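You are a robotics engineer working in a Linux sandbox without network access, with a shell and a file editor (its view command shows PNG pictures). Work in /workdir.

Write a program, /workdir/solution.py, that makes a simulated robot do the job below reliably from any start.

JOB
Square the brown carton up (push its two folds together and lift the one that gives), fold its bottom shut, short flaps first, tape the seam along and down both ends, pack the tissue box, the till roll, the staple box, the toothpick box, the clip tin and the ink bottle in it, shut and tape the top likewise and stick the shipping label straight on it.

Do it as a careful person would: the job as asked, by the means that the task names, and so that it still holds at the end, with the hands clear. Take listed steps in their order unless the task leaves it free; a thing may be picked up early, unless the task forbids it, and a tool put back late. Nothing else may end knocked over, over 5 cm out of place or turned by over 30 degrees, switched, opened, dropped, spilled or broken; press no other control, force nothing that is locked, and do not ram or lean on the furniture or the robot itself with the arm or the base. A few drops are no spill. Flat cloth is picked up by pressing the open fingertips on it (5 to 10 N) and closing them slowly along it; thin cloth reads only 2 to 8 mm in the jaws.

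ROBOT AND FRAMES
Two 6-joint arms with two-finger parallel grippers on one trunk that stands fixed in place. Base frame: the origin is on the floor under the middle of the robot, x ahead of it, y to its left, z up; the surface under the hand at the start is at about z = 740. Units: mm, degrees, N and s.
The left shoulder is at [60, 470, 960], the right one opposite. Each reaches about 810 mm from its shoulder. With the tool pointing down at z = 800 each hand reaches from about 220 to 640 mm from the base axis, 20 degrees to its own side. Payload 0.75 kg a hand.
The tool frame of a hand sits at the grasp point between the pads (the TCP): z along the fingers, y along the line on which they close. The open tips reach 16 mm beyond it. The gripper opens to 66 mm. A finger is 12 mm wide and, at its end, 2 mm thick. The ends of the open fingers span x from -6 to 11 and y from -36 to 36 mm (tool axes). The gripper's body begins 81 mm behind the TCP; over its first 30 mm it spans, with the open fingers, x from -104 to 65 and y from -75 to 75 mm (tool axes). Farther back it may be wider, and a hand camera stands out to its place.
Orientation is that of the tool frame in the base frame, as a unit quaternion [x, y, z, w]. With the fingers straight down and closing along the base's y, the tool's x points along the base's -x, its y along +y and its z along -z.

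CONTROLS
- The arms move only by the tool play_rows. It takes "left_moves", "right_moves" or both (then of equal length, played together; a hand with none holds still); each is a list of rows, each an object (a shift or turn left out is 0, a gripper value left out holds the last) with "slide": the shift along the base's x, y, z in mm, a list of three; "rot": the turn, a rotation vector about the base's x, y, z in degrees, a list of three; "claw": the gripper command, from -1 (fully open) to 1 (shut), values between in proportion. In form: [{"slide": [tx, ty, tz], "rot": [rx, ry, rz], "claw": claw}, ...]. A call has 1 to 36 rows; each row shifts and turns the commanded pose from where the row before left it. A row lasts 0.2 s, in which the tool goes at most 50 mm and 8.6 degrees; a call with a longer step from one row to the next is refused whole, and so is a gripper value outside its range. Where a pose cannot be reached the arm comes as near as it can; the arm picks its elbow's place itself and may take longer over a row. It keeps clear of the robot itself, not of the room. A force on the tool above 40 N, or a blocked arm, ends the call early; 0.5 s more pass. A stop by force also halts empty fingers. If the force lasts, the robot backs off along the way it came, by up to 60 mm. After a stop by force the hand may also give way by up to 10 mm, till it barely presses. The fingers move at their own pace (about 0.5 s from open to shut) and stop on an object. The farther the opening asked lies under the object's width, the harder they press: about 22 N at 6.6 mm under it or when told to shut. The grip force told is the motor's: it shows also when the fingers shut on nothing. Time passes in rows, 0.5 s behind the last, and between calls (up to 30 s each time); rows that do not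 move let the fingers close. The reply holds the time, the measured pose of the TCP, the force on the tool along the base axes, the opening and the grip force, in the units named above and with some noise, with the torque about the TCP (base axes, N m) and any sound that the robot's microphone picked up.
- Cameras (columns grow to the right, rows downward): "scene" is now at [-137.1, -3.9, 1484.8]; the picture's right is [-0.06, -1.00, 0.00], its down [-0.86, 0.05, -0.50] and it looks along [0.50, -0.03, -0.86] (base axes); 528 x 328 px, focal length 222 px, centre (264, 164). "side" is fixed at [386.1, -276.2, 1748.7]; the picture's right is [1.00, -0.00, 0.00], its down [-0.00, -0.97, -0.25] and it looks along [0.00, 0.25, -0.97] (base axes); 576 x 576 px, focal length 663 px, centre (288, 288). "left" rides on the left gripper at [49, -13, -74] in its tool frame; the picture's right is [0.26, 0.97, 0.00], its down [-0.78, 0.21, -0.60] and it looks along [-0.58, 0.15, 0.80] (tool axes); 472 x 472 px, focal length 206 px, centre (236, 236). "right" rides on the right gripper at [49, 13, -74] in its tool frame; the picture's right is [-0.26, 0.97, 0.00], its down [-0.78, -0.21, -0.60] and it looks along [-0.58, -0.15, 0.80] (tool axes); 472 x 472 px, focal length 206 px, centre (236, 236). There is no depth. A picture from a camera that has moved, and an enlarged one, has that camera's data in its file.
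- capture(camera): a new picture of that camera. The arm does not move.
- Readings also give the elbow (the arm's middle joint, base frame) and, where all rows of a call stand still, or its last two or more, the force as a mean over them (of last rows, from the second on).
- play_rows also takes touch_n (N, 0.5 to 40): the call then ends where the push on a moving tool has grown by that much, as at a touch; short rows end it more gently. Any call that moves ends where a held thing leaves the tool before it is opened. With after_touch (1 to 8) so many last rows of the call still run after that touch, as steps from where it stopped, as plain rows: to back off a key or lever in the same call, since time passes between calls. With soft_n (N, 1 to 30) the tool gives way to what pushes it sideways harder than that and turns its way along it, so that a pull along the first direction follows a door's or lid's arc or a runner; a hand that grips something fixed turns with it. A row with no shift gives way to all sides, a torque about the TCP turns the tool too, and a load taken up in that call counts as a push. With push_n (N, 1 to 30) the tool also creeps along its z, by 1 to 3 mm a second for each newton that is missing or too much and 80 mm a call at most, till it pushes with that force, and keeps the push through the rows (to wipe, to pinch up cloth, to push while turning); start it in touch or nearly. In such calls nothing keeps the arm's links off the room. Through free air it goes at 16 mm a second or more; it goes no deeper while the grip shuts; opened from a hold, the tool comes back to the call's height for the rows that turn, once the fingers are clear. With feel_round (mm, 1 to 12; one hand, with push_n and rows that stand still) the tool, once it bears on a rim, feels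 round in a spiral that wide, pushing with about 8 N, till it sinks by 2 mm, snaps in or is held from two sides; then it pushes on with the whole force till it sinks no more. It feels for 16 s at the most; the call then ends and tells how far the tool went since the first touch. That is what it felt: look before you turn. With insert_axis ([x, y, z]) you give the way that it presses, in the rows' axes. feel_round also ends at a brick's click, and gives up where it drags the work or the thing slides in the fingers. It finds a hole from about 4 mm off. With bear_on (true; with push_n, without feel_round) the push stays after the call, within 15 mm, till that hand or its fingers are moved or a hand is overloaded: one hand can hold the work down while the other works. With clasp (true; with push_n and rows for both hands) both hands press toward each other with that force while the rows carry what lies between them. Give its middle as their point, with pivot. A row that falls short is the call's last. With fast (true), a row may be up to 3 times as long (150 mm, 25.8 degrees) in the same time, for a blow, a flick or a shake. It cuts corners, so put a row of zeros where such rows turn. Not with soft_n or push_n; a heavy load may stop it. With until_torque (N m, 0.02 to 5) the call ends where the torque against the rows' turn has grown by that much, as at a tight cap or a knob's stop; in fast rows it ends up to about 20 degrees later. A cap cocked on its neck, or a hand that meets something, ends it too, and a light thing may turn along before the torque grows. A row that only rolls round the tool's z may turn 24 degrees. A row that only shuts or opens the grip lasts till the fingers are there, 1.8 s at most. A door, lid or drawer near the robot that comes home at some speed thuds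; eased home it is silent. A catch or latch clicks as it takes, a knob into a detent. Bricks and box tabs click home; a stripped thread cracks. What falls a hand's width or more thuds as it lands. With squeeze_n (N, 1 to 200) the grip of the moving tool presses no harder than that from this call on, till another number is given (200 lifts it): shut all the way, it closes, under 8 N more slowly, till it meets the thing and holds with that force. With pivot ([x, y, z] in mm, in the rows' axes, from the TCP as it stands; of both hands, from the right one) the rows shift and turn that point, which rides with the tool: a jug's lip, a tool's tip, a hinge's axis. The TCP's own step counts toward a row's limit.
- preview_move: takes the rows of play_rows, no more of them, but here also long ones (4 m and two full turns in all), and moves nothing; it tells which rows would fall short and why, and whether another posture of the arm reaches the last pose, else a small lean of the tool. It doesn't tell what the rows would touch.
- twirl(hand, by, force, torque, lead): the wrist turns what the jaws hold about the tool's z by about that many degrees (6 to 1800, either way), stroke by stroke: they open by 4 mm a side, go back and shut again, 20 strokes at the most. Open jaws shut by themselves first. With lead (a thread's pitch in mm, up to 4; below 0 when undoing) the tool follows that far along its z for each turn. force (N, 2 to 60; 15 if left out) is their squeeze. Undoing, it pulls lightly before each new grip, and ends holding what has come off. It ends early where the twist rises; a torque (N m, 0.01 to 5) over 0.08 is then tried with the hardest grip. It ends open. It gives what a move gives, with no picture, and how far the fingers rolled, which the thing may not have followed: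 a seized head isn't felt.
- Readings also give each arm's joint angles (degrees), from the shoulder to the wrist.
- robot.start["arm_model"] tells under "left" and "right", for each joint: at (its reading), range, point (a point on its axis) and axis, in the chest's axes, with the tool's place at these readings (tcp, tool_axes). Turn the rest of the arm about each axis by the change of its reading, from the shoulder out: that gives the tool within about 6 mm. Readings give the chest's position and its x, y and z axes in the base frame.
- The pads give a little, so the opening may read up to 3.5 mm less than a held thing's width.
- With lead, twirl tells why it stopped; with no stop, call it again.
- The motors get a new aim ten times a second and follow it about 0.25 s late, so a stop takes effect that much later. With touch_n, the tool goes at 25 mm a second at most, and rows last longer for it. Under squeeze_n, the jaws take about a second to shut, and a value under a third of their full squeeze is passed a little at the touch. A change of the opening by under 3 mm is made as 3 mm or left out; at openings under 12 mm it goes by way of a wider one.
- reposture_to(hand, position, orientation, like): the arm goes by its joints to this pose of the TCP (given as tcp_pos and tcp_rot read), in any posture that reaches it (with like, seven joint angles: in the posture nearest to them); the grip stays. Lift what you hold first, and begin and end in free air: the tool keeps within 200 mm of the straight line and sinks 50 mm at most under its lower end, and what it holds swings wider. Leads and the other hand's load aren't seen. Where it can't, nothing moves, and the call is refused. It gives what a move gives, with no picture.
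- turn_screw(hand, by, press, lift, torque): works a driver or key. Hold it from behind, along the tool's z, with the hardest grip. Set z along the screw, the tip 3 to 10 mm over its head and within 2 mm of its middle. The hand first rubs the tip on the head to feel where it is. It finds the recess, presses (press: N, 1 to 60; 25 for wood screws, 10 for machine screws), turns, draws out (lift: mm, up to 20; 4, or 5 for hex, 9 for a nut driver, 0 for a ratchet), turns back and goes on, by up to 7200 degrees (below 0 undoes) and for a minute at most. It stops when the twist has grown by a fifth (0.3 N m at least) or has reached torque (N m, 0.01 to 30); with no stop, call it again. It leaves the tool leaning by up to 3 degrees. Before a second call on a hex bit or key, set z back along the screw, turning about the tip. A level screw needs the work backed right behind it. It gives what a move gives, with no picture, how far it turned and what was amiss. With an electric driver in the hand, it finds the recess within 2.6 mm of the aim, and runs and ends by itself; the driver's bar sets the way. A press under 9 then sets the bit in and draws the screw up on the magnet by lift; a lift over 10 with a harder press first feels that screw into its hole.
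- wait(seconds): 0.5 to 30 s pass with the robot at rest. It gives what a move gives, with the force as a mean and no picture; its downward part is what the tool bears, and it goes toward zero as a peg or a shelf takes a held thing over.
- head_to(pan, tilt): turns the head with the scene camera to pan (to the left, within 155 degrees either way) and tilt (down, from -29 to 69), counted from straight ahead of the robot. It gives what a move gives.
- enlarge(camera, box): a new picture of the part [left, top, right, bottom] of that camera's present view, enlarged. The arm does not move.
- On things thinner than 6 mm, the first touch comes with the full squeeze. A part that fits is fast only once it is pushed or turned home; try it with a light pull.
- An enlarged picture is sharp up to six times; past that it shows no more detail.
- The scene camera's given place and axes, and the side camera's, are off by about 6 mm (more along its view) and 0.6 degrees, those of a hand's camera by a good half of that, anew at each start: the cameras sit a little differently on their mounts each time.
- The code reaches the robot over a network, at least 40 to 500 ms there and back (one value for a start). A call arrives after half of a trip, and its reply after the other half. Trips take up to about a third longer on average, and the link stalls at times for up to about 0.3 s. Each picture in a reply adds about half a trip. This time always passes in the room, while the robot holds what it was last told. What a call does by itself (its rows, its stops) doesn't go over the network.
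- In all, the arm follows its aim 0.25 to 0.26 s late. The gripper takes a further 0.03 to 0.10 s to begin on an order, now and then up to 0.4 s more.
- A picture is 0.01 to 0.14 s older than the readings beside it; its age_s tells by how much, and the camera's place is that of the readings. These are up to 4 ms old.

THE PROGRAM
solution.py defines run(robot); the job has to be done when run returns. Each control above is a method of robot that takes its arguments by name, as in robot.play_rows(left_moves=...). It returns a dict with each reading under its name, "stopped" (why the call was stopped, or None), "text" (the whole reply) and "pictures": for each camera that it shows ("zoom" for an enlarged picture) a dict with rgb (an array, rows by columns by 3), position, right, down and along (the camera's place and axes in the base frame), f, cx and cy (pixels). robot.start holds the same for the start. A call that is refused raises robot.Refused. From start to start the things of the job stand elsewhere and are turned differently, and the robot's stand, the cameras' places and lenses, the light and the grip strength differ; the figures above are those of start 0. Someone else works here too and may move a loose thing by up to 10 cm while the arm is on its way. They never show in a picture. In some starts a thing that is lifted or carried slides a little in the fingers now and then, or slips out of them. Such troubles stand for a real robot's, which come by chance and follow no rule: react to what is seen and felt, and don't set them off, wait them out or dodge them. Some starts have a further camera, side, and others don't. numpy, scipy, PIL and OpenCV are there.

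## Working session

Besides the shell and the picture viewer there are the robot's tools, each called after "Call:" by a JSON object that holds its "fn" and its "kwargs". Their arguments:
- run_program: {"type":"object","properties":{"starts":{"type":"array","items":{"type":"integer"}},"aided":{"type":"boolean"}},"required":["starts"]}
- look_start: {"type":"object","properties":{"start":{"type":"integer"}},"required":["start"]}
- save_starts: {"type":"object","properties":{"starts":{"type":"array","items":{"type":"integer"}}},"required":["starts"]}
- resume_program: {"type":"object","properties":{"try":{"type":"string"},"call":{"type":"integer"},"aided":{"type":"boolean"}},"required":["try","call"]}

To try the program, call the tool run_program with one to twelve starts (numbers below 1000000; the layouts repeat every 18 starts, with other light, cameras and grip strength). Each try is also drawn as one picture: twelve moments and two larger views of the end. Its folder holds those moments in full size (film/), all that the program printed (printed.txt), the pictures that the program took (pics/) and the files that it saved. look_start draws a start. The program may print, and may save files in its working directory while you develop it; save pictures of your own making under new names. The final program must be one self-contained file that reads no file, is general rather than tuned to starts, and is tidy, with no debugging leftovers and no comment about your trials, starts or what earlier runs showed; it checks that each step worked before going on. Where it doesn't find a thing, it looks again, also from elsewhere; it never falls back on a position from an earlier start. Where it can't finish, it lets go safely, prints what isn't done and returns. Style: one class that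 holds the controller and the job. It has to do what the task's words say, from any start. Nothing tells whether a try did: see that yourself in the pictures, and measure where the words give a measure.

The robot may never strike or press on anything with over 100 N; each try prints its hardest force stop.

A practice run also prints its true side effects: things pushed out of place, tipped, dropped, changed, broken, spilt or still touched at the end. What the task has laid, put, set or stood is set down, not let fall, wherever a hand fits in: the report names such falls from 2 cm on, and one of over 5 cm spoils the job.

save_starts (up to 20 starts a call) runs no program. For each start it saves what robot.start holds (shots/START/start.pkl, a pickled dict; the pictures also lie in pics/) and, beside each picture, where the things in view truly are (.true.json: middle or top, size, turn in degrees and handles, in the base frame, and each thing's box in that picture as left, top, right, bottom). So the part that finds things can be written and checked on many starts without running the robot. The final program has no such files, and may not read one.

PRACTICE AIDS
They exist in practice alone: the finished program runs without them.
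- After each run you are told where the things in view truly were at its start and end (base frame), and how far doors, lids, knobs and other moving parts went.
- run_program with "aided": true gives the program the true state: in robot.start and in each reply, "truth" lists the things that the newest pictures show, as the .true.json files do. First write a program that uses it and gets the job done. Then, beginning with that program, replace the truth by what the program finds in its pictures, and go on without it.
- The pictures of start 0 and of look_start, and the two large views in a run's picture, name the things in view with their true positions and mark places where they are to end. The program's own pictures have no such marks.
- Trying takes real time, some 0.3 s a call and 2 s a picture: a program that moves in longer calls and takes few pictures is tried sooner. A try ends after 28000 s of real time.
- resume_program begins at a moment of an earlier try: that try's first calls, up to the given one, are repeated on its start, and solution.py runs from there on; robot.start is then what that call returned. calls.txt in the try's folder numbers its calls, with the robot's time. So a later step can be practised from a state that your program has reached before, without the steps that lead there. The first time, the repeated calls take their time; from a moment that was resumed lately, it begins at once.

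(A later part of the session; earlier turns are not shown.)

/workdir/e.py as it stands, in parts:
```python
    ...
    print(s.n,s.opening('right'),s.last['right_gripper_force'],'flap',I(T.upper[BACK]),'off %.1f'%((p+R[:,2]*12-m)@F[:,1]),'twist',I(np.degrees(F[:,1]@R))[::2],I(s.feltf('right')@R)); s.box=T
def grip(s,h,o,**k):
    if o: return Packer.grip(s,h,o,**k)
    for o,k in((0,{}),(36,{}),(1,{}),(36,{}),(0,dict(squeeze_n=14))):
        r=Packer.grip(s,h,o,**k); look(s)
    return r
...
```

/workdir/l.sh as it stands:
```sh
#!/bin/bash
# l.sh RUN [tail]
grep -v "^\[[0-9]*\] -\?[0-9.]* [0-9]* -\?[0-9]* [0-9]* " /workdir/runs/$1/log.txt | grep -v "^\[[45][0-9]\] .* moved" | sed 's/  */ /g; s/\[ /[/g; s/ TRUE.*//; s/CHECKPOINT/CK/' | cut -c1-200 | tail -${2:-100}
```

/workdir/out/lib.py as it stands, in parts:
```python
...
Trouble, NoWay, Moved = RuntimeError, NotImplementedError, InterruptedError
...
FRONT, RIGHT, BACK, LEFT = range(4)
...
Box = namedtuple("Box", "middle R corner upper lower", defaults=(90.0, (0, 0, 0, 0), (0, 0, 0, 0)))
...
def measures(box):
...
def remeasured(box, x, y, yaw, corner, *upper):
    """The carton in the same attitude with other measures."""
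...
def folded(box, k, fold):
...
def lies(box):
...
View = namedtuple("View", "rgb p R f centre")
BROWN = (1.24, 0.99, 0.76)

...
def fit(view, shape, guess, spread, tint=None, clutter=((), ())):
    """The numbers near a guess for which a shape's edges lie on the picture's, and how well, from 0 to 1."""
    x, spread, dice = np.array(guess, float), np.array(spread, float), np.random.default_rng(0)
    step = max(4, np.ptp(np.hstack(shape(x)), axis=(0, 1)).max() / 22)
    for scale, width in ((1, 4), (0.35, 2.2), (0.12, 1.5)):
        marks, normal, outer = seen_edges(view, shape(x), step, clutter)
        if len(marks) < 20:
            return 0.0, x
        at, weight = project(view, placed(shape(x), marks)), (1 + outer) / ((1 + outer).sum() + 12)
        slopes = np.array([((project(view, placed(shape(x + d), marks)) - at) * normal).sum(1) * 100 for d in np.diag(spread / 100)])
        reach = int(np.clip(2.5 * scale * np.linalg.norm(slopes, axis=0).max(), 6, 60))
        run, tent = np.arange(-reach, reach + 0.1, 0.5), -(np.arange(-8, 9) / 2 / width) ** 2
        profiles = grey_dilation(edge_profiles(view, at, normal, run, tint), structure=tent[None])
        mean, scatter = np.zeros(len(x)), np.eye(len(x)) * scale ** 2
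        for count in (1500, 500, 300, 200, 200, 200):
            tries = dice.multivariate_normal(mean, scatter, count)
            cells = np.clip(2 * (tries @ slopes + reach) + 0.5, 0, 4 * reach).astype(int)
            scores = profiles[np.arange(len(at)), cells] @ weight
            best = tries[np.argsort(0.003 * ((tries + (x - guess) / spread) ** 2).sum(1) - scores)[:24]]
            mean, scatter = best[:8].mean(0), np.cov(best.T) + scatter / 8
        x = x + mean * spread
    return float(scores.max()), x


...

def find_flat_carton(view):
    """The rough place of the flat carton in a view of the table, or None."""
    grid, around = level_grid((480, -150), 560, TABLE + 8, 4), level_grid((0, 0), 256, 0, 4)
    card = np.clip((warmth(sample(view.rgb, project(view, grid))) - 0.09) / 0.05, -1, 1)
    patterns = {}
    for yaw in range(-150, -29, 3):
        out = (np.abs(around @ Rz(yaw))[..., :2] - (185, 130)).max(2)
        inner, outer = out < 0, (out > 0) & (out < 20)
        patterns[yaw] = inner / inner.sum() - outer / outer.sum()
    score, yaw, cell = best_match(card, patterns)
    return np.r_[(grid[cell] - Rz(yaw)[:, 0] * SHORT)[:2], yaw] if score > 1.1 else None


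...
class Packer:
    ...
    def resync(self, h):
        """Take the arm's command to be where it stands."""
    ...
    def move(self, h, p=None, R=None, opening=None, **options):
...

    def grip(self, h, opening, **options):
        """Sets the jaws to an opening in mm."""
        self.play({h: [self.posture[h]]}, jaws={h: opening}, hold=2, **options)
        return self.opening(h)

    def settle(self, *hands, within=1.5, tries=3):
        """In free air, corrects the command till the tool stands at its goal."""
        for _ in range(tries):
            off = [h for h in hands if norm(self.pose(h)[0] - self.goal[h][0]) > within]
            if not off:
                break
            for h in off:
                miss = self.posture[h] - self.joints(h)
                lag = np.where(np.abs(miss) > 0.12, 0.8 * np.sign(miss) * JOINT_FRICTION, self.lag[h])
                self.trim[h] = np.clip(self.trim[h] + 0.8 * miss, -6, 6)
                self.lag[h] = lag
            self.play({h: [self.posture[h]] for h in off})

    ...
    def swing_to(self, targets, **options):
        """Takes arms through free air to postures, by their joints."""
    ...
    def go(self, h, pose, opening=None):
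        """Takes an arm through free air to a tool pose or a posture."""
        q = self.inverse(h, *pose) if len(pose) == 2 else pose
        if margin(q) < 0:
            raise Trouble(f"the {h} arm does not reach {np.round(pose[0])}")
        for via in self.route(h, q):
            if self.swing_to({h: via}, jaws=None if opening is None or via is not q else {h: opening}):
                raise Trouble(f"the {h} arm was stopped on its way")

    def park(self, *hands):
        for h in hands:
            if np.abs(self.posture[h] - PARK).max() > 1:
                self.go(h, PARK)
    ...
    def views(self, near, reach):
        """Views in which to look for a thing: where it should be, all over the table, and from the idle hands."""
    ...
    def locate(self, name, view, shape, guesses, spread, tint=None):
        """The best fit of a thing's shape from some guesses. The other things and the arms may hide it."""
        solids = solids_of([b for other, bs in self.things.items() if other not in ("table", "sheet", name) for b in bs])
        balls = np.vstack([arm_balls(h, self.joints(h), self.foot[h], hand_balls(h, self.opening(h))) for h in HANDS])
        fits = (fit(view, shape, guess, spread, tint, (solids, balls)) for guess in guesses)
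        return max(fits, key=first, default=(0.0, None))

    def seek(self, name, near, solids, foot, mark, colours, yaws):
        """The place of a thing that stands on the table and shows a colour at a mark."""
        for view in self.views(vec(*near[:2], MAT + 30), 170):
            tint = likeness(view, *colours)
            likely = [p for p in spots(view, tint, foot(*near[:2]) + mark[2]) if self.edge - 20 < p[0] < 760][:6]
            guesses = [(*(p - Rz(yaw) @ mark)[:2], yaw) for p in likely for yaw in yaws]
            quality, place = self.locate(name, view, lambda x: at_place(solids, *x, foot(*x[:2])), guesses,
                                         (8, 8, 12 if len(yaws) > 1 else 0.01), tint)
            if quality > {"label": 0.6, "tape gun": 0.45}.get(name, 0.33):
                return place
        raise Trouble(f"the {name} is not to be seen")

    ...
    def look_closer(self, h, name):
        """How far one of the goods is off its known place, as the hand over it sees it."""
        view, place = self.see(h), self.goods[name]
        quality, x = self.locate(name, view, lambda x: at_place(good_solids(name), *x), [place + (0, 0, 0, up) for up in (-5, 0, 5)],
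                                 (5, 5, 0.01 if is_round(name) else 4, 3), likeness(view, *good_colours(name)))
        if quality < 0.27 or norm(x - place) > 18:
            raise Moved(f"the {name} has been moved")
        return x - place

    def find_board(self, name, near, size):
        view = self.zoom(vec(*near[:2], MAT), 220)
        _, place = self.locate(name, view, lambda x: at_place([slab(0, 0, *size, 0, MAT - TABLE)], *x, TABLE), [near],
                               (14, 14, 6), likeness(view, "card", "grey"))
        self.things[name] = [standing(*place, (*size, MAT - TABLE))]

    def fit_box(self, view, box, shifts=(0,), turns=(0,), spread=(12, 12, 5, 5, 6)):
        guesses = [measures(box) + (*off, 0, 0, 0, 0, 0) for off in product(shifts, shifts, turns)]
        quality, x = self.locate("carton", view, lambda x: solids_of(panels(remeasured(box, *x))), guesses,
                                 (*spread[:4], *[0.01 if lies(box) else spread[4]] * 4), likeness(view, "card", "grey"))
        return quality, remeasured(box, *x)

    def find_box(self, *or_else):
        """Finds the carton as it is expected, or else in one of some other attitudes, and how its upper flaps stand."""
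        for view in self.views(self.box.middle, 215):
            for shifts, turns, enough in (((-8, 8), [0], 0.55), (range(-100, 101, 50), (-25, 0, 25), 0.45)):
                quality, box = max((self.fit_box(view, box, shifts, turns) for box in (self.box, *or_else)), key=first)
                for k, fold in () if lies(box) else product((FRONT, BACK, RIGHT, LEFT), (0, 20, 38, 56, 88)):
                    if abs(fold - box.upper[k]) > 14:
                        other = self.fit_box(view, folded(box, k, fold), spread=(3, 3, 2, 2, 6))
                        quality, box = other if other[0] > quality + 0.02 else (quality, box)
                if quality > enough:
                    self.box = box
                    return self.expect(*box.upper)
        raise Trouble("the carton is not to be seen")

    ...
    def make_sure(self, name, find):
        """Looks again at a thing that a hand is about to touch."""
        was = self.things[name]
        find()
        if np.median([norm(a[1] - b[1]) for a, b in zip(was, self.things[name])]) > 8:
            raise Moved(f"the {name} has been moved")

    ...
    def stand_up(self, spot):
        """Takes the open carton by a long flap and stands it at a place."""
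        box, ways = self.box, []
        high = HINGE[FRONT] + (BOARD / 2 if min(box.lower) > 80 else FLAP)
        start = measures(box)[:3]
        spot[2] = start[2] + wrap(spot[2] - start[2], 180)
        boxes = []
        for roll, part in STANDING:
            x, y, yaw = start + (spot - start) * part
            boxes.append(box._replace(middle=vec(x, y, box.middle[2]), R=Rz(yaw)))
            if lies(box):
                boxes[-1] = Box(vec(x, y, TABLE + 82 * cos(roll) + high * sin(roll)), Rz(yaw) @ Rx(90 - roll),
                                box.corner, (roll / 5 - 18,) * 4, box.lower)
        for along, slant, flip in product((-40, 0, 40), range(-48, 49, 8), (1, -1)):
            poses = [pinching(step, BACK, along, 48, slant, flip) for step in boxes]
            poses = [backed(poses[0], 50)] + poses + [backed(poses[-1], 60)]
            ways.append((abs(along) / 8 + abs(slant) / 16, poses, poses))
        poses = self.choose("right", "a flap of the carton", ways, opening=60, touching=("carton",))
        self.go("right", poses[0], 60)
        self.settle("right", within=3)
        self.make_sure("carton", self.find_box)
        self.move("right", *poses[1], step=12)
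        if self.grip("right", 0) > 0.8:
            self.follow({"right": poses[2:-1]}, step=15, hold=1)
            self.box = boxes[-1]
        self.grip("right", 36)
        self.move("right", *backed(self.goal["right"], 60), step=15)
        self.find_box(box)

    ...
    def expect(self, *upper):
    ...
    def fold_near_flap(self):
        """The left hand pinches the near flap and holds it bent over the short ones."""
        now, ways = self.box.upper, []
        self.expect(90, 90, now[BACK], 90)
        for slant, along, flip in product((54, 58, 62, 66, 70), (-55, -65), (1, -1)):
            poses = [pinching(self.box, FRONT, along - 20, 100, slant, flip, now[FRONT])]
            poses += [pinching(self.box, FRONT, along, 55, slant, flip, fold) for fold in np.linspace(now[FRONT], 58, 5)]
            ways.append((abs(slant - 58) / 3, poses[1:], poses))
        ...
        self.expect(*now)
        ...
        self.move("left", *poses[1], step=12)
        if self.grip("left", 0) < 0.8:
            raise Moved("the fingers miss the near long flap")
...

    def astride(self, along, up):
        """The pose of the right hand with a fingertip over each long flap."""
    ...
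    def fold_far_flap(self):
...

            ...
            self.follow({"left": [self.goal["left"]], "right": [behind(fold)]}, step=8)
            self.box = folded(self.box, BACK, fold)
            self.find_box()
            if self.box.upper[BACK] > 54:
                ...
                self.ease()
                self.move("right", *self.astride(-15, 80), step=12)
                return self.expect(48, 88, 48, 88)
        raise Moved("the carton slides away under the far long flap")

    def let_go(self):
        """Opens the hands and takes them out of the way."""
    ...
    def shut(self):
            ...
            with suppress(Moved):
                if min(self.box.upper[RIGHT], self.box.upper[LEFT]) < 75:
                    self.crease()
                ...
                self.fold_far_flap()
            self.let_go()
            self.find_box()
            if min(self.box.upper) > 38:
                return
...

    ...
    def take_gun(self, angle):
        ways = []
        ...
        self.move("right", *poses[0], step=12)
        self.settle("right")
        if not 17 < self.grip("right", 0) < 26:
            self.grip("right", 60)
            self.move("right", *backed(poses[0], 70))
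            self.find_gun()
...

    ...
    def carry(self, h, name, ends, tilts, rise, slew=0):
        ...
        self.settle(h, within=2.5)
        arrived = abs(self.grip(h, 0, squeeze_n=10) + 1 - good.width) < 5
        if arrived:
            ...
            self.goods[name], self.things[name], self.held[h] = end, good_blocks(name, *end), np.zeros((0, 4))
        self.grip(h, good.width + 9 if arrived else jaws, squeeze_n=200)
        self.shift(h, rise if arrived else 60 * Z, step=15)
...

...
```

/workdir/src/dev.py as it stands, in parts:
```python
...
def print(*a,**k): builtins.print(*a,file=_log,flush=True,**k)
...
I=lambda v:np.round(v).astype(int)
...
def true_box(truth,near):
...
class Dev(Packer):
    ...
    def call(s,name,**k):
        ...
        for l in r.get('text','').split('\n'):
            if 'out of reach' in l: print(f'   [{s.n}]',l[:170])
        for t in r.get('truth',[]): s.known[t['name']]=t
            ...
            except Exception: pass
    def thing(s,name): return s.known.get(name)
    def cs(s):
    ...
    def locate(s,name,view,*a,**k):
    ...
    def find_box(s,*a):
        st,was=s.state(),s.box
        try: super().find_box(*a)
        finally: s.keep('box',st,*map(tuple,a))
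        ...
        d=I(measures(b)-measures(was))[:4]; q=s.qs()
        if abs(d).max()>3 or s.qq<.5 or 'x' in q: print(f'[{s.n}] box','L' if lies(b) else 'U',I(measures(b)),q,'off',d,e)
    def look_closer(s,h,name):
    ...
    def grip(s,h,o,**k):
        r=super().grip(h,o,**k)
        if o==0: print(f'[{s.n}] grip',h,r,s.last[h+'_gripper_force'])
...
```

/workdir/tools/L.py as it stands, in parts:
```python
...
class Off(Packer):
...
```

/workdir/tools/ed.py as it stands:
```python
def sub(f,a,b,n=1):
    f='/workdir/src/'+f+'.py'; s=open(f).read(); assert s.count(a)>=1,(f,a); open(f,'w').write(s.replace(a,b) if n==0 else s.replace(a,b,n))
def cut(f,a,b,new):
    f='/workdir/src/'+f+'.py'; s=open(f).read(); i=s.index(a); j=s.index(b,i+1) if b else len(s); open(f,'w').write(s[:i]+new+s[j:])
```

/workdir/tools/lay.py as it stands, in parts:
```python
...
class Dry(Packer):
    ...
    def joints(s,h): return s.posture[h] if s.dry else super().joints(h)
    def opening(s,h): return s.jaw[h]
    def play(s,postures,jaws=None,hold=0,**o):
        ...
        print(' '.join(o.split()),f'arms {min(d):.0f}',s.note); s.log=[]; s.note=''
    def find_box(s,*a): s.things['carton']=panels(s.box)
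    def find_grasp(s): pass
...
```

Call:
{"fn": "resume_program", "kwargs": {"try": "110_start41", "call": 111, "aided": true}}

```text
start 41: the program ran to its end; ended at 213 s after 30 calls; force stops 0; side effects: none; picture: runs/112_start41/film.png
truly, at the start (base frame, mm): tissue box middle [482.0, 43.0, 768.0], turned -178.0 degrees; brown carton inside top [445.0, -181.0, 823.0], turned -91.0 degrees; till roll middle [477.0, 199.0, 776.0], turned 92.0 degrees; staple box middle [579.0, 46.0, 761.0], turned -178.0 degrees; toothpick box middle [574.0, 202.0, 763.0], turned -178.0 degrees; clip tin middle [576.0, 124.0, 762.0], turned 92.0 degrees; ink bottle middle [479.0, 121.0, 779.0], turned 92.0 degrees; shipping label middle [365.0, 117.0, 823.0], turned 92.0 degrees; label feeder middle [339.0, 116.0, 785.0], turned 92.0 degrees; goods board middle [445.0, 119.0, 744.0], turned 92.0 degrees; brown carton left bottom flap middle [402.0, -156.0, 748.0], turned to 0.0 degrees (shut 90.0, open 0.0); brown carton front bottom flap middle [398.0, -181.0, 742.0], turned to 0.0 degrees (shut 90.0, open 0.0); brown carton left wall middle [489.0, -156.0, 748.0], turned to 2.0 degrees (shut 90.0, open 0.0); brown carton back bottom flap middle [396.0, -341.0, 751.0], turned to 0.0 degrees (shut 90.0, open 0.0); brown carton left top flap middle [577.0, -157.0, 748.0], turned to 0.0 degrees (shut 90.0, open 0.0); brown carton back wall middle [488.0, -341.0, 751.0], turned to 178.0 degrees (shut 90.0, open 0.0)
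truly, at the end (base frame, mm): brown carton middle [296.0, -200.0, 871.0], turned -76.0 degrees; tissue box middle [482.0, 43.0, 768.0], turned -178.0 degrees; brown carton inside top [375.0, -179.0, 916.0], turned -76.0 degrees; till roll middle [477.0, 199.0, 776.0], turned 92.0 degrees; staple box middle [579.0, 46.0, 761.0], turned -178.0 degrees; toothpick box middle [574.0, 202.0, 763.0], turned -178.0 degrees; clip tin middle [576.0, 124.0, 762.0], turned 92.0 degrees; ink bottle middle [479.0, 121.0, 779.0], turned 92.0 degrees; shipping label middle [365.0, 117.0, 823.0], turned 92.0 degrees; brown carton back bottom flap middle [459.0, -199.0, 963.0], turned to 0.5 degrees (shut 90.0, open 0.0); brown carton left bottom flap middle [352.0, -96.0, 959.0], turned to 0.4 degrees (shut 90.0, open 0.0); brown carton right bottom flap middle [404.0, -303.0, 959.0], turned to -0.0 degrees (shut 90.0, open 0.0); brown carton back wall middle [460.0, -199.0, 871.0], turned to 104.5 degrees (shut 90.0, open 0.0); brown carton front bottom flap middle [296.0, -200.0, 963.0], turned to -0.0 degrees (shut 90.0, open 0.0); brown carton left wall middle [352.0, -96.0, 871.0], turned to 75.5 degrees (shut 90.0, open 0.0); brown carton right wall middle [404.0, -303.0, 871.0], turned to 75.5 degrees (shut 90.0, open 0.0)
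truly, parts that move: brown carton left bottom flap turns from 90 (shut) to 0 (open) degrees: 0 at the start, 0 to 0.4 on the way, 0.4 at the end; brown carton front bottom flap turns from 90 (shut) to 0 (open) degrees: 0 at the start, 0 to 0 on the way, -0 at the end; brown carton left wall turns from 90 (shut) to 0 (open) degrees: 2 at the start, 2 to 135 on the way, 75.5 at the end; brown carton back bottom flap turns from 90 (shut) to 0 (open) degrees: 0 at the start, -8.7 to 0.5 on the way, 0.5 at the end; brown carton left top flap turns from 90 (shut) to 0 (open) degrees: 0 at the start, 0 to 0 on the way, 0 at the end; brown carton back wall turns from 90 (shut) to 0 (open) degrees: 178 at the start, 45 to 178 on the way, 104.5 at the end; brown carton front top flap turns from 90 (shut) to 0 (open) degrees: 0 at the start, 0 to 0.1 on the way, 0.1 at the end; brown carton back top flap turns from 90 (shut) to 0 (open) degrees: 0 at the start, 0 to 0 on the way, 0 at the end
```

```bash
cd /workdir && cat > r.sh <<'E'
#!/bin/bash
r=$(ls /workdir/runs | tail -1); echo $r; sed 's/  */ /g; s/\[ /[/g' /workdir/runs/$r/log.txt | cut -c1-${2:-200} | tail -${1:-100}
E
chmod +x r.sh; ./r.sh
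```

```text
112_start41
114 60.2 0.0 flap 0 off -15.6 twist [-5 17] [-1 0 4]
116 3.1 33.1 flap -9 off 0.1 twist [-1 5] [-2 1 4]
118 36.0 0.0 flap -1 off -12.2 twist [-4 13] [-2 2 5]
120 3.1 32.2 flap -8 off -0.4 twist [-1 4] [-3 3 7]
122 36.0 0.6 flap -1 off -12.4 twist [-4 13] [-2 3 5]
124 3.1 14.9 flap -8 off -0.1 twist [-1 4] [-2 3 6]
126 3.1 13.8 flap -6 off -0.1 twist [-1 3] [-1 2 4]
128 3.1 13.5 flap -4 off 0.1 twist [-1 2] [0 1 2]
130 3.1 14.7 flap -5 off -0.2 twist [-1 1] [1 2 3]
132 3.1 13.7 flap -5 off -0.4 twist [-2 2] [2 3 1]
134 2.7 13.6 flap -1 off -0.3 twist [-1 1] [3 3 -1]
136 2.7 13.3 flap 0 off -0.5 twist [0 0] [2 3 1]
139 35.7 0.1 flap 0 off -3.4 twist [0 0] [2 3 -5]
[140] box U [377 -199 -75 75 -1 1 2 0] q=0.67x18 off [-1 0 0 0] err [-1 0 0 0 -1 1 1 0] dz 0
```

```bash
cd /workdir && cat tools/boxes.py; ls runs/110_*/v_*box.pkl | wc -l; grep -h " box U" runs/110_*/log.txt | python3 -c "
import sys,re
import numpy as np
E=np.array([[int(x) for x in re.search(r'err \[(.*?)\]',l).group(1).split()] for l in sys.stdin if 'err' in l])
print(len(E),(abs(E)>12).sum(0))"
```

```text
exec(open('/workdir/tools/L.py').read())
d=open('/workdir/src/dev.py').read(); exec(d[d.index('SIDES='):d.index('class Dev')]); I=lambda v:np.round(v).astype(int)
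n=0;T=0
for f in sorted(sum((glob.glob(f'/workdir/runs/{p}/v_*_box.pkl') for p in sys.argv[1:]),[])):
    o=Off(f)
    if lies(o.box) and not o.args: continue
    t0=time.time()
    try: o.find_box(*(Box(*a) for a in o.args))
    except Trouble: print(f[14:-8],'NOT SEEN',round(max(q for q,*_ in o.fits),2)); continue
    n+=1; T+=time.time()-t0
    if not o.d['truth']: continue
    t=true_box(o.d['truth'],o.box); e=measures(o.box)-measures(t); names=[x['name'] for x in o.d['truth']]
    end='top' if min(o.box.lower)>80 else 'bottom'
    if abs(e).max()>9 and sum(f'{end} flap' in x for x in names)==4 or abs(e[:4]).max()>9 or abs(e[4:][np.array(t.upper)%90!=0]).max(initial=0)>9: print(f[14:-8],round(max(q for q,*_ in o.fits),2),I(measures(o.box)),'true',I(t.upper),I(e[:4]))
print(n,T/n)
429
332 [ 0  0  0  0  6  3 23 14]
```

```bash
cd /workdir && python3 - <<'E'
exec(open('tools/ed.py').read())
sub('2_sight','''and how well, from 0 to 1."""
    x, spread''','''how well (0 to 1), and over what length."""
    x, spread''')
sub('2_sight','            return 0.0, x\n','            return 0.0, x, 0.0\n')
sub('2_sight','    return float(scores.max()), x\n','    return float(scores.max()), x, (scores.max() - CHANCE) * (1 + outer).sum() * step\n')
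sub('2_sight','BROWN = (1.24, 0.99, 0.76)','BROWN, CHANCE = (1.24, 0.99, 0.76), 0.25')
sub('4_look','default=(0.0, None))','default=(0.0, None, 0.0))')
sub('4_look','quality, place = self.locate','quality, place, _ = self.locate')
sub('4_look','quality, x = self.locate(name','quality, x, _ = self.locate(name')
sub('4_look','_, place = self.locate','_, place, _ = self.locate')
sub('7_tape','quality, x = self.locate','quality, x, _ = self.locate')
sub('9_label','quality, x = self.locate','quality, x, _ = self.locate')
sub('4_look','quality, x = self.locate("carton"','quality, x, length = self.locate("carton"')
sub('4_look','return quality, remeasured(box, *x)','return quality, remeasured(box, *x), length')
sub('4_look','quality, box = max((self.fit_box','quality, box, length = max((self.fit_box')
sub('4_look','quality, box = other if other[0] > quality + 0.02 else (quality, box)','quality, box, length = other if other[2] > length + GAIN else (quality, box, length)')
E
cat > tools/boxes.py <<'E'
exec(open('/workdir/tools/L.py').read())
d=open('/workdir/src/dev.py').read(); exec(d[d.index('SIDES='):d.index('class Dev')]); I=lambda v:np.round(v).astype(int)
n=0;T=0
exec(os.environ.get('SET',''))
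for f in sorted(sum((glob.glob(f'/workdir/runs/{p}/v_*_box.pkl') for p in sys.argv[1:]),[])):
    o=Off(f)
    if lies(o.box) or os.environ.get('FOLD') and not 30<o.box.upper[0]<75: continue
    t0=time.time(); was=o.box.upper
    try: o.find_box(*(Box(*a) for a in o.args))
    except Trouble: print(f[14:-8],'NOT SEEN',round(max(q for q,*_ in o.fits),2)); continue
    n+=1; T+=time.time()-t0
    if not o.d['truth']: continue
    t=true_box(o.d['truth'],o.box); e=measures(o.box)-measures(t)
    if abs(e[:4]).max()>12 or abs(e[4:][np.array(t.upper)%90!=0]).max(initial=0)>12: print(f[14:-8],round(max(q for q,*_ in o.fits),2),I(was),I(o.box.upper),'true',I(t.upper),I(e[:4]))
print(n,T/n)
E
export OMP_NUM_THREADS=1; (FOLD=1 SET='GAIN=35' python3 tools/boxes.py '110_*' > /tmp/a &  FOLD=1 SET='GAIN=35;CHANCE=.15' python3 tools/boxes.py '110_*' > /tmp/b; wait); cat /tmp/a /tmp/b | sed 's/  */ /g'
```

```text
110_start37/v_0159 0.5 [54 87 25 85] [57 33 18 82] true [62 87 15 88] [1 1 0 0]
110_start37/v_0302 0.62 [44 89 90 90] [48 88 88 90] true [90 90 0 90] [-4 1 0 0]
110_start46/v_0159 NOT SEEN 0.47
110_start47/v_0171 0.6 [60 90 64 90] [59 45 60 93] true [59 89 60 89] [ 6 -3 0 0]
110_start48/v_0222 0.6 [60 85 45 87] [45 89 41 90] true [61 88 40 89] [12 -4 0 0]
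110_start48/v_0374 0.64 [48 89 87 87] [49 88 87 85] true [90 90 0 90] [10 -3 0 0]
110_start48/v_0651 0.67 [59 88 64 85] [60 39 65 86] true [60 89 64 89] [ 9 -3 0 0]
110_start50/v_0674 0.67 [60 90 64 85] [43 93 64 83] true [59 0 64 88] [-6 -2 0 0]
110_start51/v_0686 0.51 [62 90 25 87] [36 90 26 84] true [64 89 23 88] [ 3 0 -1 -1]
110_start53/v_0615 0.54 [59 91 25 87] [37 90 20 84] true [62 89 18 87] [-3 -1 0 0]
110_start54/v_0308 0.66 [44 90 91 88] [47 91 90 88] true [90 90 0 90] [-1 1 0 0]
110_start54/v_0600 0.54 [59 90 25 86] [38 90 17 85] true [61 89 15 87] [1 0 0 0]
86 2.058015734650368
110_start37/v_0159 0.5 [54 87 25 85] [32 33 18 82] true [62 87 15 88] [1 1 0 0]
110_start37/v_0161 0.57 [56 88 45 87] [46 87 31 84] true [61 87 31 88] [-4 1 0 0]
110_start37/v_0302 0.62 [44 89 90 90] [48 88 88 90] true [90 90 0 90] [-4 1 0 0]
110_start37/v_0596 0.55 [59 90 25 87] [40 87 20 84] true [60 88 19 87] [-3 1 0 0]
110_start46/v_0159 NOT SEEN 0.47
110_start47/v_0167 0.53 [57 87 25 87] [33 88 21 88] true [60 87 18 89] [11 -3 0 0]
110_start47/v_0171 0.6 [60 90 64 90] [59 45 60 93] true [59 89 60 89] [ 6 -3 0 0]
110_start48/v_0222 0.6 [60 85 45 87] [44 88 41 89] true [61 88 40 89] [12 -4 0 0]
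110_start48/v_0374 0.64 [48 89 87 87] [49 88 87 85] true [90 90 0 90] [10 -3 0 0]
110_start48/v_0651 0.67 [59 88 64 85] [60 39 65 86] true [60 89 64 89] [ 9 -3 0 0]
110_start50/v_0192 0.54 [58 87 25 87] [34 87 18 85] true [60 87 16 89] [ 0 -4 0 1]
110_start50/v_0674 0.67 [60 90 64 85] [43 93 64 83] true [59 0 64 88] [-6 -2 0 0]
110_start51/v_0176 0.61 [58 88 -1 88] [45 90 0 88] true [59 88 -1 88] [1 1 0 0]
110_start51/v_0180 0.5 [58 89 25 88] [29 87 24 85] true [61 88 21 88] [6 1 0 0]
110_start51/v_0686 0.52 [62 90 25 87] [36 90 26 49] true [64 89 23 88] [ 2 0 0 -1]
110_start53/v_0160 0.52 [52 87 25 88] [33 85 22 85] true [61 87 20 89] [-2 0 0 0]
110_start53/v_0164 0.53 [64 89 64 85] [59 23 57 82] true [60 88 56 89] [-5 0 0 0]
110_start54/v_0164 0.54 [57 87 45 86] [42 88 33 84] true [60 87 33 89] [0 0 0 0]
110_start54/v_0308 0.66 [44 90 91 88] [47 91 90 88] true [90 90 0 90] [-1 1 0 0]
110_start54/v_0600 0.54 [59 90 25 86] [38 90 17 85] true [61 89 15 87] [1 0 0 0]
86 2.124290718588718
```

```bash
cd /workdir && python3 - <<'E'
exec(open('tools/ed.py').read())
cut('4_look','    def find_box(self','    def find_flat','''    def find_box(self, *or_else, flaps=()):
        """Finds the carton as it is expected, or else in one of some other attitudes; some flaps may stand anyhow."""
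        for view in self.views(self.box.middle, 215):
            for shifts, turns, enough in (((-8, 8), [0], 0.52), (range(-100, 101, 50), (-25, 0, 25), 0.4)):
                quality, box, length = max((self.fit_box(view, box, shifts, turns) for box in (self.box, *or_else)), key=first)
                for k, fold in product(flaps, (0, 20, 38, 56, 88)):
                    other = self.fit_box(view, folded(box, k, fold), spread=(3, 3, 2, 2, 6))
                    if other[2] > length + (35 if k == BACK else 80):
                        quality, box, length = other
                if quality > enough:
                    self.box = box
                    return self.expect(*box.upper)
        raise Trouble("the carton is not to be seen")

''')
sub('4_look','''        """Looks again at a thing that a hand is about to touch."""
        was = self.things[name]
        find()
''','''        """Looks again at a thing that a hand is about to touch, as far as the arm does not hide it."""
        was = self.things[name]
        with suppress(Trouble):
            find()
''')
sub('dev','def find_box(s,*a):','def find_box(s,*a,**k):'); sub('dev','super().find_box(*a)','super().find_box(*a,**k)')
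sub('dev',"if abs(d).max()>3 or s.qq<.5 or 'x' in q:","if abs(d).max()>3 or s.qq<.5 or k:")
sub('6_fold','''            self.box = folded(self.box, BACK, fold)
            self.find_box()''','''            self.box = folded(self.box, BACK, fold - 6)
            self.find_box(flaps=[BACK])''')
sub('6_fold','''                self.move("right", *self.astride(-15, 80), step=12)
                return self.expect(48, 88, 48, 88)''','''                self.move("right", *self.astride(-15, 80), step=12)
                return''')
sub('6_fold','''            self.let_go()
            self.find_box()
            if min(self.box.upper) > 38:''','''            near, right, far, left = self.box.upper
            self.expect(near / 2, right, far / 2, left)
            self.let_go()
            self.find_box(flaps=(BACK, LEFT, RIGHT))
            if self.box.upper[BACK] > 38 and self.box.upper[LEFT] > 75:''')
sub('6_fold','if min(self.box.upper[RIGHT], self.box.upper[LEFT]) < 75:','if self.box.upper[LEFT] < 75:')
cut('3_motion','    def grip(self','    def settle','''    def grip(self, h, opening, squeeze=200):
        """Sets the jaws to an opening in mm."""
        self.play({h: [self.posture[h]]}, jaws={h: opening}, hold=2, squeeze_n=squeeze)
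        return self.opening(h)

    def pinch_flap(self, h):
        return self.grip(h, 0, 14) > 0.8

''')
sub('5_square','if self.grip("right", 0) > 0.8:','if self.pinch_flap("right"):')
sub('6_fold','if self.grip("right", 0) > 0.8:','if self.pinch_flap("right"):')
sub('6_fold','if self.grip("left", 0) < 0.8:','if not self.pinch_flap("left"):')
sub('8_pack','squeeze_n=10','10'); sub('8_pack',', squeeze_n=200','')
sub('dev','def grip(s,h,o,**k):','def grip(s,h,o,*k):'); sub('dev','super().grip(h,o,**k)','super().grip(h,o,*k)')
sub('7_tape','''hold=1)
        self.settle("right")
        self.grip("right", 60)''','''hold=1)
        self.grip("right", 60)''')
sub('3_motion','''                raise Trouble(f"the {h} arm was stopped on its way")
''','''                raise Trouble(f"the {h} arm was stopped on its way")
        if np.abs(self.trim[h] + q - self.joints(h)).max() > 2:
            self.resync(h)
            self.swing_to({h: q})
''')
sub('dev',"            if 'out of reach' in l: print(f'   [{s.n}]',l[:170])","            if name=='play_rows' and not l.startswith(('clock','left_','right_','chest','head','left joints','right joints','stopped','heard','truth')) and l: print(f'   [{s.n}] TEXT',l[:170])")
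sub('dev','    def thing(s,name)','''    def resync(s,h):
        if s.n>60: print(f'[{s.n}] RESYNC',h,s.trim[h]+s.posture[h]-s.joints(h))
        super().resync(h)
    def thing(s,name)''')
E
sed -i 's/def find_box(s,\*a): s.things/def find_box(s,*a,**k): s.things/' tools/lay.py
./l.sh 110_start47 400 | sed -n '/CK .* pack/,$p' | head -50; ./l.sh 110_start52 | head -12
```

```text
CK 332 pack t=572
[334] box U [417 -323 -95 92 1 0 1 0] q=0.60x17 off [0 0 0 0] err [5 -2 0 0 0 0 0 0] dz -0
[337] tissue box [581 94 21] q=0.35 moved 0 err [2 -2 0] z 748 tilt 0
[343] closer left clip tin [3. -0.4 -0. -5.5] q=0.48
[351] grip left 46.2 9.0
[364] box U [417 -323 -95 92 1 0 1 0] q=0.61x17 off [0 0 0 0] err [5 -2 0 0 0 0 0 0] dz -0
[367] tissue box [582 94 21] q=0.35 moved 0 err [3 -2 0] z 748 tilt 0
[373] closer left tissue box [1.5 1.4 -0.2 -5.1] q=0.65
[380] grip left 47.4 8.1
 [381] STOP stopped in row 6 (left hand): the held thing left the tool; the commanded pose is now the measured one
[391] box U [417 -323 -95 92 1 0 1 0] q=0.61x17 off [0 0 0 0] err [5 -2 0 0 0 0 0 0] dz -0
[394] tissue box [603 110 98] q=0.47 moved 355 err [27 13 -90] z 748 tilt 0
[400] closer left ink bottle [0.4 -0.3 -0. -2.3] q=0.34
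[407] grip left 18.0 8.2
[422] box U [417 -323 -95 92 1 0 1 0] q=0.61x17 off [0 0 0 0] err [5 -2 0 0 1 0 0 0] dz -0
[425] tissue box [553 112 189] q=0.64 moved 50 err [2 -2 1] z 748 tilt 0
[427] staple box [672 128 21] q=0.44x2 moved 1 err [2 -3 0] z 748 tilt 0
[432] closer left tissue box [0.9 1.5 -0.6 -4.9] q=0.65
[436] grip left 47.4 7.9
[449] box U [417 -323 -95 92 1 1 1 0] q=0.61x17 off [0 0 0 0] err [5 -2 0 0 0 1 0 0] dz -0
[452] tissue box [470 -71 148] q=0.58 moved 4 err [4 -2 0] z 740 tilt 0
[454] staple box [672 128 21] q=0.44x2 moved 0 err [2 -3 0] z 748 tilt 0
[459] closer left till roll [0.4 1. -0. -2.4] q=0.66
[464] grip left 44.0 9.8
[476] box U [417 -323 -95 92 1 1 1 0] q=0.61x17 off [0 0 0 0] err [5 -2 0 0 0 1 0 0] dz -0
[481] staple box [672 128 21] q=0.44x2 moved 1 err [2 -3 0] z 748 tilt 0
[486] closer left tissue box [3.1 -0.1 0.1 -1.4] q=0.56
[489] grip left 45.0 8.8
[498] box U [417 -323 -95 92 1 0 1 0] q=0.60x17 off [0 0 0 0] err [5 -2 0 0 1 0 0 0] dz -0
[501] tissue box [465 -68 161] q=0.50 moved 5 err [4 -3 1] z 740 tilt 0
[507] closer left tissue box [3.7 0.3 -0.8 -1. ] q=0.60
[511] grip left 44.6 8.8
[522] box U [417 -323 -95 92 1 0 1 0] q=0.61x17 off [0 0 0 0] err [5 -2 0 0 0 0 0 0] dz -0
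[527] staple box [671 128 21] q=0.43x2 moved 0 err [1 -3 0] z 748 tilt 0
[532] closer left tissue box [3.4 0.6 -0.8 -1.9] q=0.63
[537] grip left 45.0 9.3
[547] box U [417 -323 -95 92 1 0 1 0] q=0.60x17 off [0 0 0 0] err [5 -2 0 0 1 0 0 0] dz -0
[550] tissue box [467 -70 160] q=0.51 moved 4 err [3 -3 0] z 740 tilt 0
[552] staple box [672 128 21] q=0.44x2 moved 1 err [2 -3 0] z 748 tilt 0
[557] closer left tissue box [3.4 0.7 -0.6 -1.3] q=0.58
[564] grip left 45.0 7.8
[574] box U [417 -323 -95 92 1 1 1 0] q=0.60x17 off [0 0 0 0] err [5 -2 0 0 0 1 0 0] dz -0
[579] staple box [671 128 21] q=0.44x2 moved 1 err [1 -3 0] z 748 tilt 0
[584] closer left tissue box [4. 0.9 -0.1 -1.5] q=0.57
[590] grip left 44.6 8.7
[601] box U [417 -323 -95 92 1 1 1 0] q=0.60x17 off [0 0 0 0] err [5 -2 0 0 1 1 0 0] dz -0
[604] tissue box [465 -66 -19] q=0.51 moved 4 err [4 -2 1] z 740 tilt 0
[606] staple box [672 128 21] q=0.44x2 moved 1 err [2 -3 0] z 748 tilt 0
[611] closer left tissue box [3. 0.8 -0.9 -2.3] q=0.60
[617] grip left 45.0 8.4
views 21 flat [536.5 -179.1 -107.8]
CK 59 square_up t=100
[68] box L [421 -275 -110 2 0 0 0 0] q=0.66 off [4 -1 -2 0] err [0 3 0 0 0 0 0 0] dz 0
[80] box L [378 -283 -114 2 0 0 0 0] q=0.58x2 off [10 0 -25 0] err [1 2 1 0 0 0 0 0] dz 0
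 [87] left hand out of reach, approached as far as the arm can: row 2 (row 2: the arm would meet the robot's body; short by 6.0 mm and 0.0 degrees)
[89] box L [361 -279 -99 2 0 0 0 0] q=0.61 off [-3 3 -9 0] err [1 2 1 0 1 0 0 -2] dz 0
 [95] STOP stopped in row 6 (right hand): the force on the tool passed its limit at 42 N (the readings are from after the
 [96] left hand out of reach, approached as far as the arm can: row 12 (row 12: the arm would meet the robot's body; short by 6.0 mm and 0.0 degrees)
[98] box L [365 -277 -91 2 0 0 0 0] q=0.66 off [1 4 -2 0] err [1 2 1 0 1 0 0 -2] dz -0
prise 0.5 True ground 3.3
[125] th=135 span=149 | l e=[-1 -2 -5] r=1 f=[26 8 -10] op=24 | r e=[-1 0 3] r=0 f=[-2 -1 0] op=24
[136] box L [393 -264 -91 80 0 0 0 0] q=0.66x4 off [-2 6 0 2] err [0 2 1 0 0 0 0 0] dz -0
```

```bash
cd /workdir && wc -l src/*.py && cat b.sh && cat full.py && cat src/1_math.py
```

```text
   205 src/1_math.py
   186 src/2_shapes.py
   304 src/2_sight.py
   261 src/3_motion.py
   213 src/4_look.py
   190 src/5_square.py
   156 src/6_fold.py
   201 src/7_tape.py
   150 src/8_pack.py
    94 src/9_label.py
   190 src/dev.py
  2150 total
#!/bin/bash
# b.sh exp.py [checkpoint.pkl]
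cd /workdir; cat src/[0-9]*.py src/dev.py > solution.py
if [ -n "$2" ]; then echo "STATE='$(base64 -w0 $2)'" >> solution.py; else echo "STATE=None" >> solution.py; fi
cat $1 >> solution.py
cat >> solution.py <<'EOT'
_run=run
def run(robot):
    try: _run(robot)
    except Exception as e:
        print('CRASH',repr(e),[(f.name,f.lineno) for f in traceback.extract_tb(e.__traceback__)][2:])
    robot.head_to(pan=120,tilt=-20)
EOT
python3 -m py_compile solution.py
def run(robot):
    b=Dev(robot,STATE)
    S=['get_bearings','square_up','shut','tape','turn_over','pack','shut','tape','label_box']
    for k in range(b.__dict__.get('stage',0),len(S)):
        b.stage=k
        if k: b.save(S[k])
        getattr(b,S[k])()
    b.peek('scene',b.on_top(0,0),130); print('ALL DONE')
import math
from collections import namedtuple
from contextlib import suppress
from itertools import cycle, product

import cv2
import numpy as np
from scipy.ndimage import gaussian_filter1d, grey_dilation, maximum_filter1d
from scipy.optimize import least_squares
from scipy.spatial.distance import cdist
from scipy.spatial.transform import Rotation

HANDS = ("left", "right")
TABLE, MAT, FEED = 740.0, 748.0, 823.0
TIP = 16.0


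def vec(*v):
    return np.array(v, float)


X, Y, Z = np.eye(3)
TOE, HEEL = vec(-6, 0, TIP), vec(6, 0, TIP)


def first(pair):
    return pair[0]


def norm(v):
    return float(np.linalg.norm(v))


def unit(v):
    return np.asarray(v, float) / np.linalg.norm(v)


def cos(a):
    return math.cos(math.radians(a))


def sin(a):
    return math.sin(math.radians(a))


def heading(v):
    return math.degrees(math.atan2(v[1], v[0]))


def wrap(a, period=360.0):
    return (a + period / 2) % period - period / 2


def turn(v):
    """Rotation matrix of a rotation vector in degrees."""
    return cv2.Rodrigues(np.radians(np.asarray(v, float)))[0]


def turn_of(R):
    return np.degrees(Rotation.from_matrix(R).as_rotvec())


def Rx(a):
    c, s = cos(a), sin(a)
    return np.array([[1, 0, 0], [0, c, -s], [0, s, c]])


def Ry(a):
    c, s = cos(a), sin(a)
    return np.array([[c, 0, s], [0, 1, 0], [-s, 0, c]])


def Rz(a):
    c, s = cos(a), sin(a)
    return np.array([[c, -s, 0], [s, c, 0], [0, 0, 1]])


def axes(z, y):
    """The frame with this z axis whose y axis is nearest to y."""
    z = unit(z)
    y = unit(y - z * (y @ z))
    return np.column_stack([np.cross(y, z), y, z])


def leaning(toward, tilt, y):
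    """Tool axes that point down and, by the tilt, along a level direction."""
    return axes(toward * sin(tilt) - Z * cos(tilt), y)


def tip_at(p, R, point=(0, 0, TIP)):
    """The tool pose that has a point of the tool at p."""
    return p - R @ point, R


def moved(pose, by):
    return pose[0] + by, pose[1]


def backed(pose, by):
    return moved(pose, -by * pose[1][:, 2])


# Arm kinematics. A posture is the six moving joints in degrees.

UPPER = math.hypot(60, 300)
UPPER_BEND = math.degrees(math.atan2(60, 300))
FORE = 300.0
PALM = 199.7
JOINT_RANGE = np.array([[-175, 175], [-104, 70], [2, 178], [-175, 175], [-105, 126], [-175, 175]], float)
PARK = vec(-15, -17, 108, 0, 89, 0)
JOINT_FRICTION = vec(0.22, 0.55, 0.42, 0.3, 0.14, 0.28)
JOINT_STIFFNESS = vec(70, 215, 190, 25, 70, 10) * 1000 * math.pi / 180


def side(hand):
    return 1 if hand == "right" else -1


def shoulder(hand):
    return vec(60, -470 * side(hand), 960)


def chain(hand, q, foot=np.eye(3)):
    """Elbow, wrist, TCP and tool axes of a posture; foot is the tilt of the arm's mount."""
    g = side(hand)
    waist = foot @ Rz(g * q[0])
    elbow = shoulder(hand) + waist @ Ry(q[1]) @ vec(60, 0, 300)
    fore = waist @ Ry(q[1] + q[2] - 90)
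    wrist = elbow + fore[:, 0] * FORE
    R = fore @ Rx(g * q[3]) @ Ry(q[4]) @ Rx(g * q[5]) @ Ry(90)
    return elbow, wrist, wrist + R[:, 2] * PALM, R


def inverse(hand, p, R, near=None, foot=np.eye(3)):
    """The posture for a tool pose (the one nearest to near), or None out of reach."""
    g = side(hand)
    d, R = (p - R[:, 2] * PALM - shoulder(hand)) @ foot, foot.T @ R
    span = norm(d)
    if not 20 < span < UPPER + FORE - 0.5:
        return None
    lift = math.degrees(math.acos((UPPER ** 2 + span ** 2 - FORE ** 2) / (2 * UPPER * span)))
    bend = 180 - math.degrees(math.acos((UPPER ** 2 + FORE ** 2 - span ** 2) / (2 * UPPER * FORE)))
    q1 = math.degrees(math.atan2(math.hypot(d[0], d[1]), d[2])) - lift - UPPER_BEND
    q2 = bend + UPPER_BEND
    M = (Rz(heading(d)) @ Ry(q1 + q2 - 90)).T @ R @ Ry(-90)
    q = vec(g * heading(d), q1, q2, g * heading((-M[2, 0], M[1, 0])),
            math.degrees(math.acos(max(-1, min(1, M[0, 0])))), g * heading((M[0, 2], M[0, 1])))
    if near is None:
        return q
    both = [q, q * (1, 1, 1, 1, -1, 1) + (0, 0, 0, 180, 0, 180)]
    return min((near + wrap(c - near) for c in both), key=lambda c: np.abs(c - near).sum())


def margin(q):
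    """Degrees that are left to the nearest joint limit."""
    return -99.0 if q is None else float(min((q - JOINT_RANGE[:, 0]).min(), (JOINT_RANGE[:, 1] - q).min()))


def sag(hand, q):
    """How far the soft joints give under the arm's own weight."""
    elbow, wrist, tcp, _ = chain(hand, q)
    out = Rz(side(hand) * q[0])[:, 0]
    e, w, t = ((p - shoulder(hand)) @ out for p in (elbow, wrist, tcp))
    return vec(0, (e + 1.2 * w + 0.8 * t) * 0.95e-3, (1.2 * (w - e) + 0.8 * (t - e)) * 0.92e-3, 0, 0, 0)


def wind_up(hand, q, force, point):
    """How far the joints' commands must lead for a point of the tool to exert a force."""
    g = side(hand)
    elbow, wrist, tcp, R = chain(hand, q)
    across = Rz(g * q[0])[:, 1]
    fore = unit(wrist - elbow)
    pivots = np.array([shoulder(hand), shoulder(hand), elbow, wrist, wrist, wrist])
    spins = np.array([g * Z, across, across, g * fore, turn(g * q[3] * fore) @ across, g * R[:, 2]])
    return np.cross(spins, tcp + R @ point - pivots) @ force / JOINT_STIFFNESS


def slack(q):
    """Degrees that are left to a joint limit, a stretched or folded elbow or a straight wrist."""
    return -99.0 if q is None else min(margin(q), q[2] - 24, 168 - q[2], q[4] - 8)


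def hand_balls(hand, opening):
    """Balls that fill the gripper, in the tool's axes; the first FINGER_BALLS fill the fingers' ends."""
    finger = ((3.5, 2, 12, 3), (6.5, 5, 0, 4.5), (9.5, 9, -14, 6.5), (12.5, 13.5, -30, 9), (16, 18, -50, 12),
              (14, 18, -68, 12))
    return np.array([(i * x, j * (opening / 2 + y), z, r) for x, y, z, r in finger for i in (-1, 1) for j in (-1, 1)]
                    + [(x, y, -87, 13) for x in (-7, 7) for y in range(-63, 64, 21)]
                    + [(-12, 0, -116, 24), (-52, 0, -116, 18), (-90, 0, -120, 29), (50, 13 * side(hand), -80, 14),
                       (35, 13 * side(hand), -95, 10), (0, 0, -150, 31), (0, 0, -180, 33), (0, 0, -205, 33)])


FINGER_BALLS = 16


def arm_balls(hand, q, foot, tool):
    """The balls of a tool, and of the arm that holds it, in the base frame."""
    elbow, wrist, tcp, R = chain(hand, q, foot)
    part = np.linspace(0.15, 1, 7)[:, None]
    middles = np.vstack([tcp + tool[:, :3] @ R.T, wrist + (elbow - wrist) * part,
                         shoulder(hand) + (elbow - shoulder(hand)) * part[1::2]])
    return np.column_stack([middles, np.r_[tool[:, 3], [34] * 7, [45] * 3]])


Trouble, NoWay, Moved = RuntimeError, NotImplementedError, InterruptedError
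```

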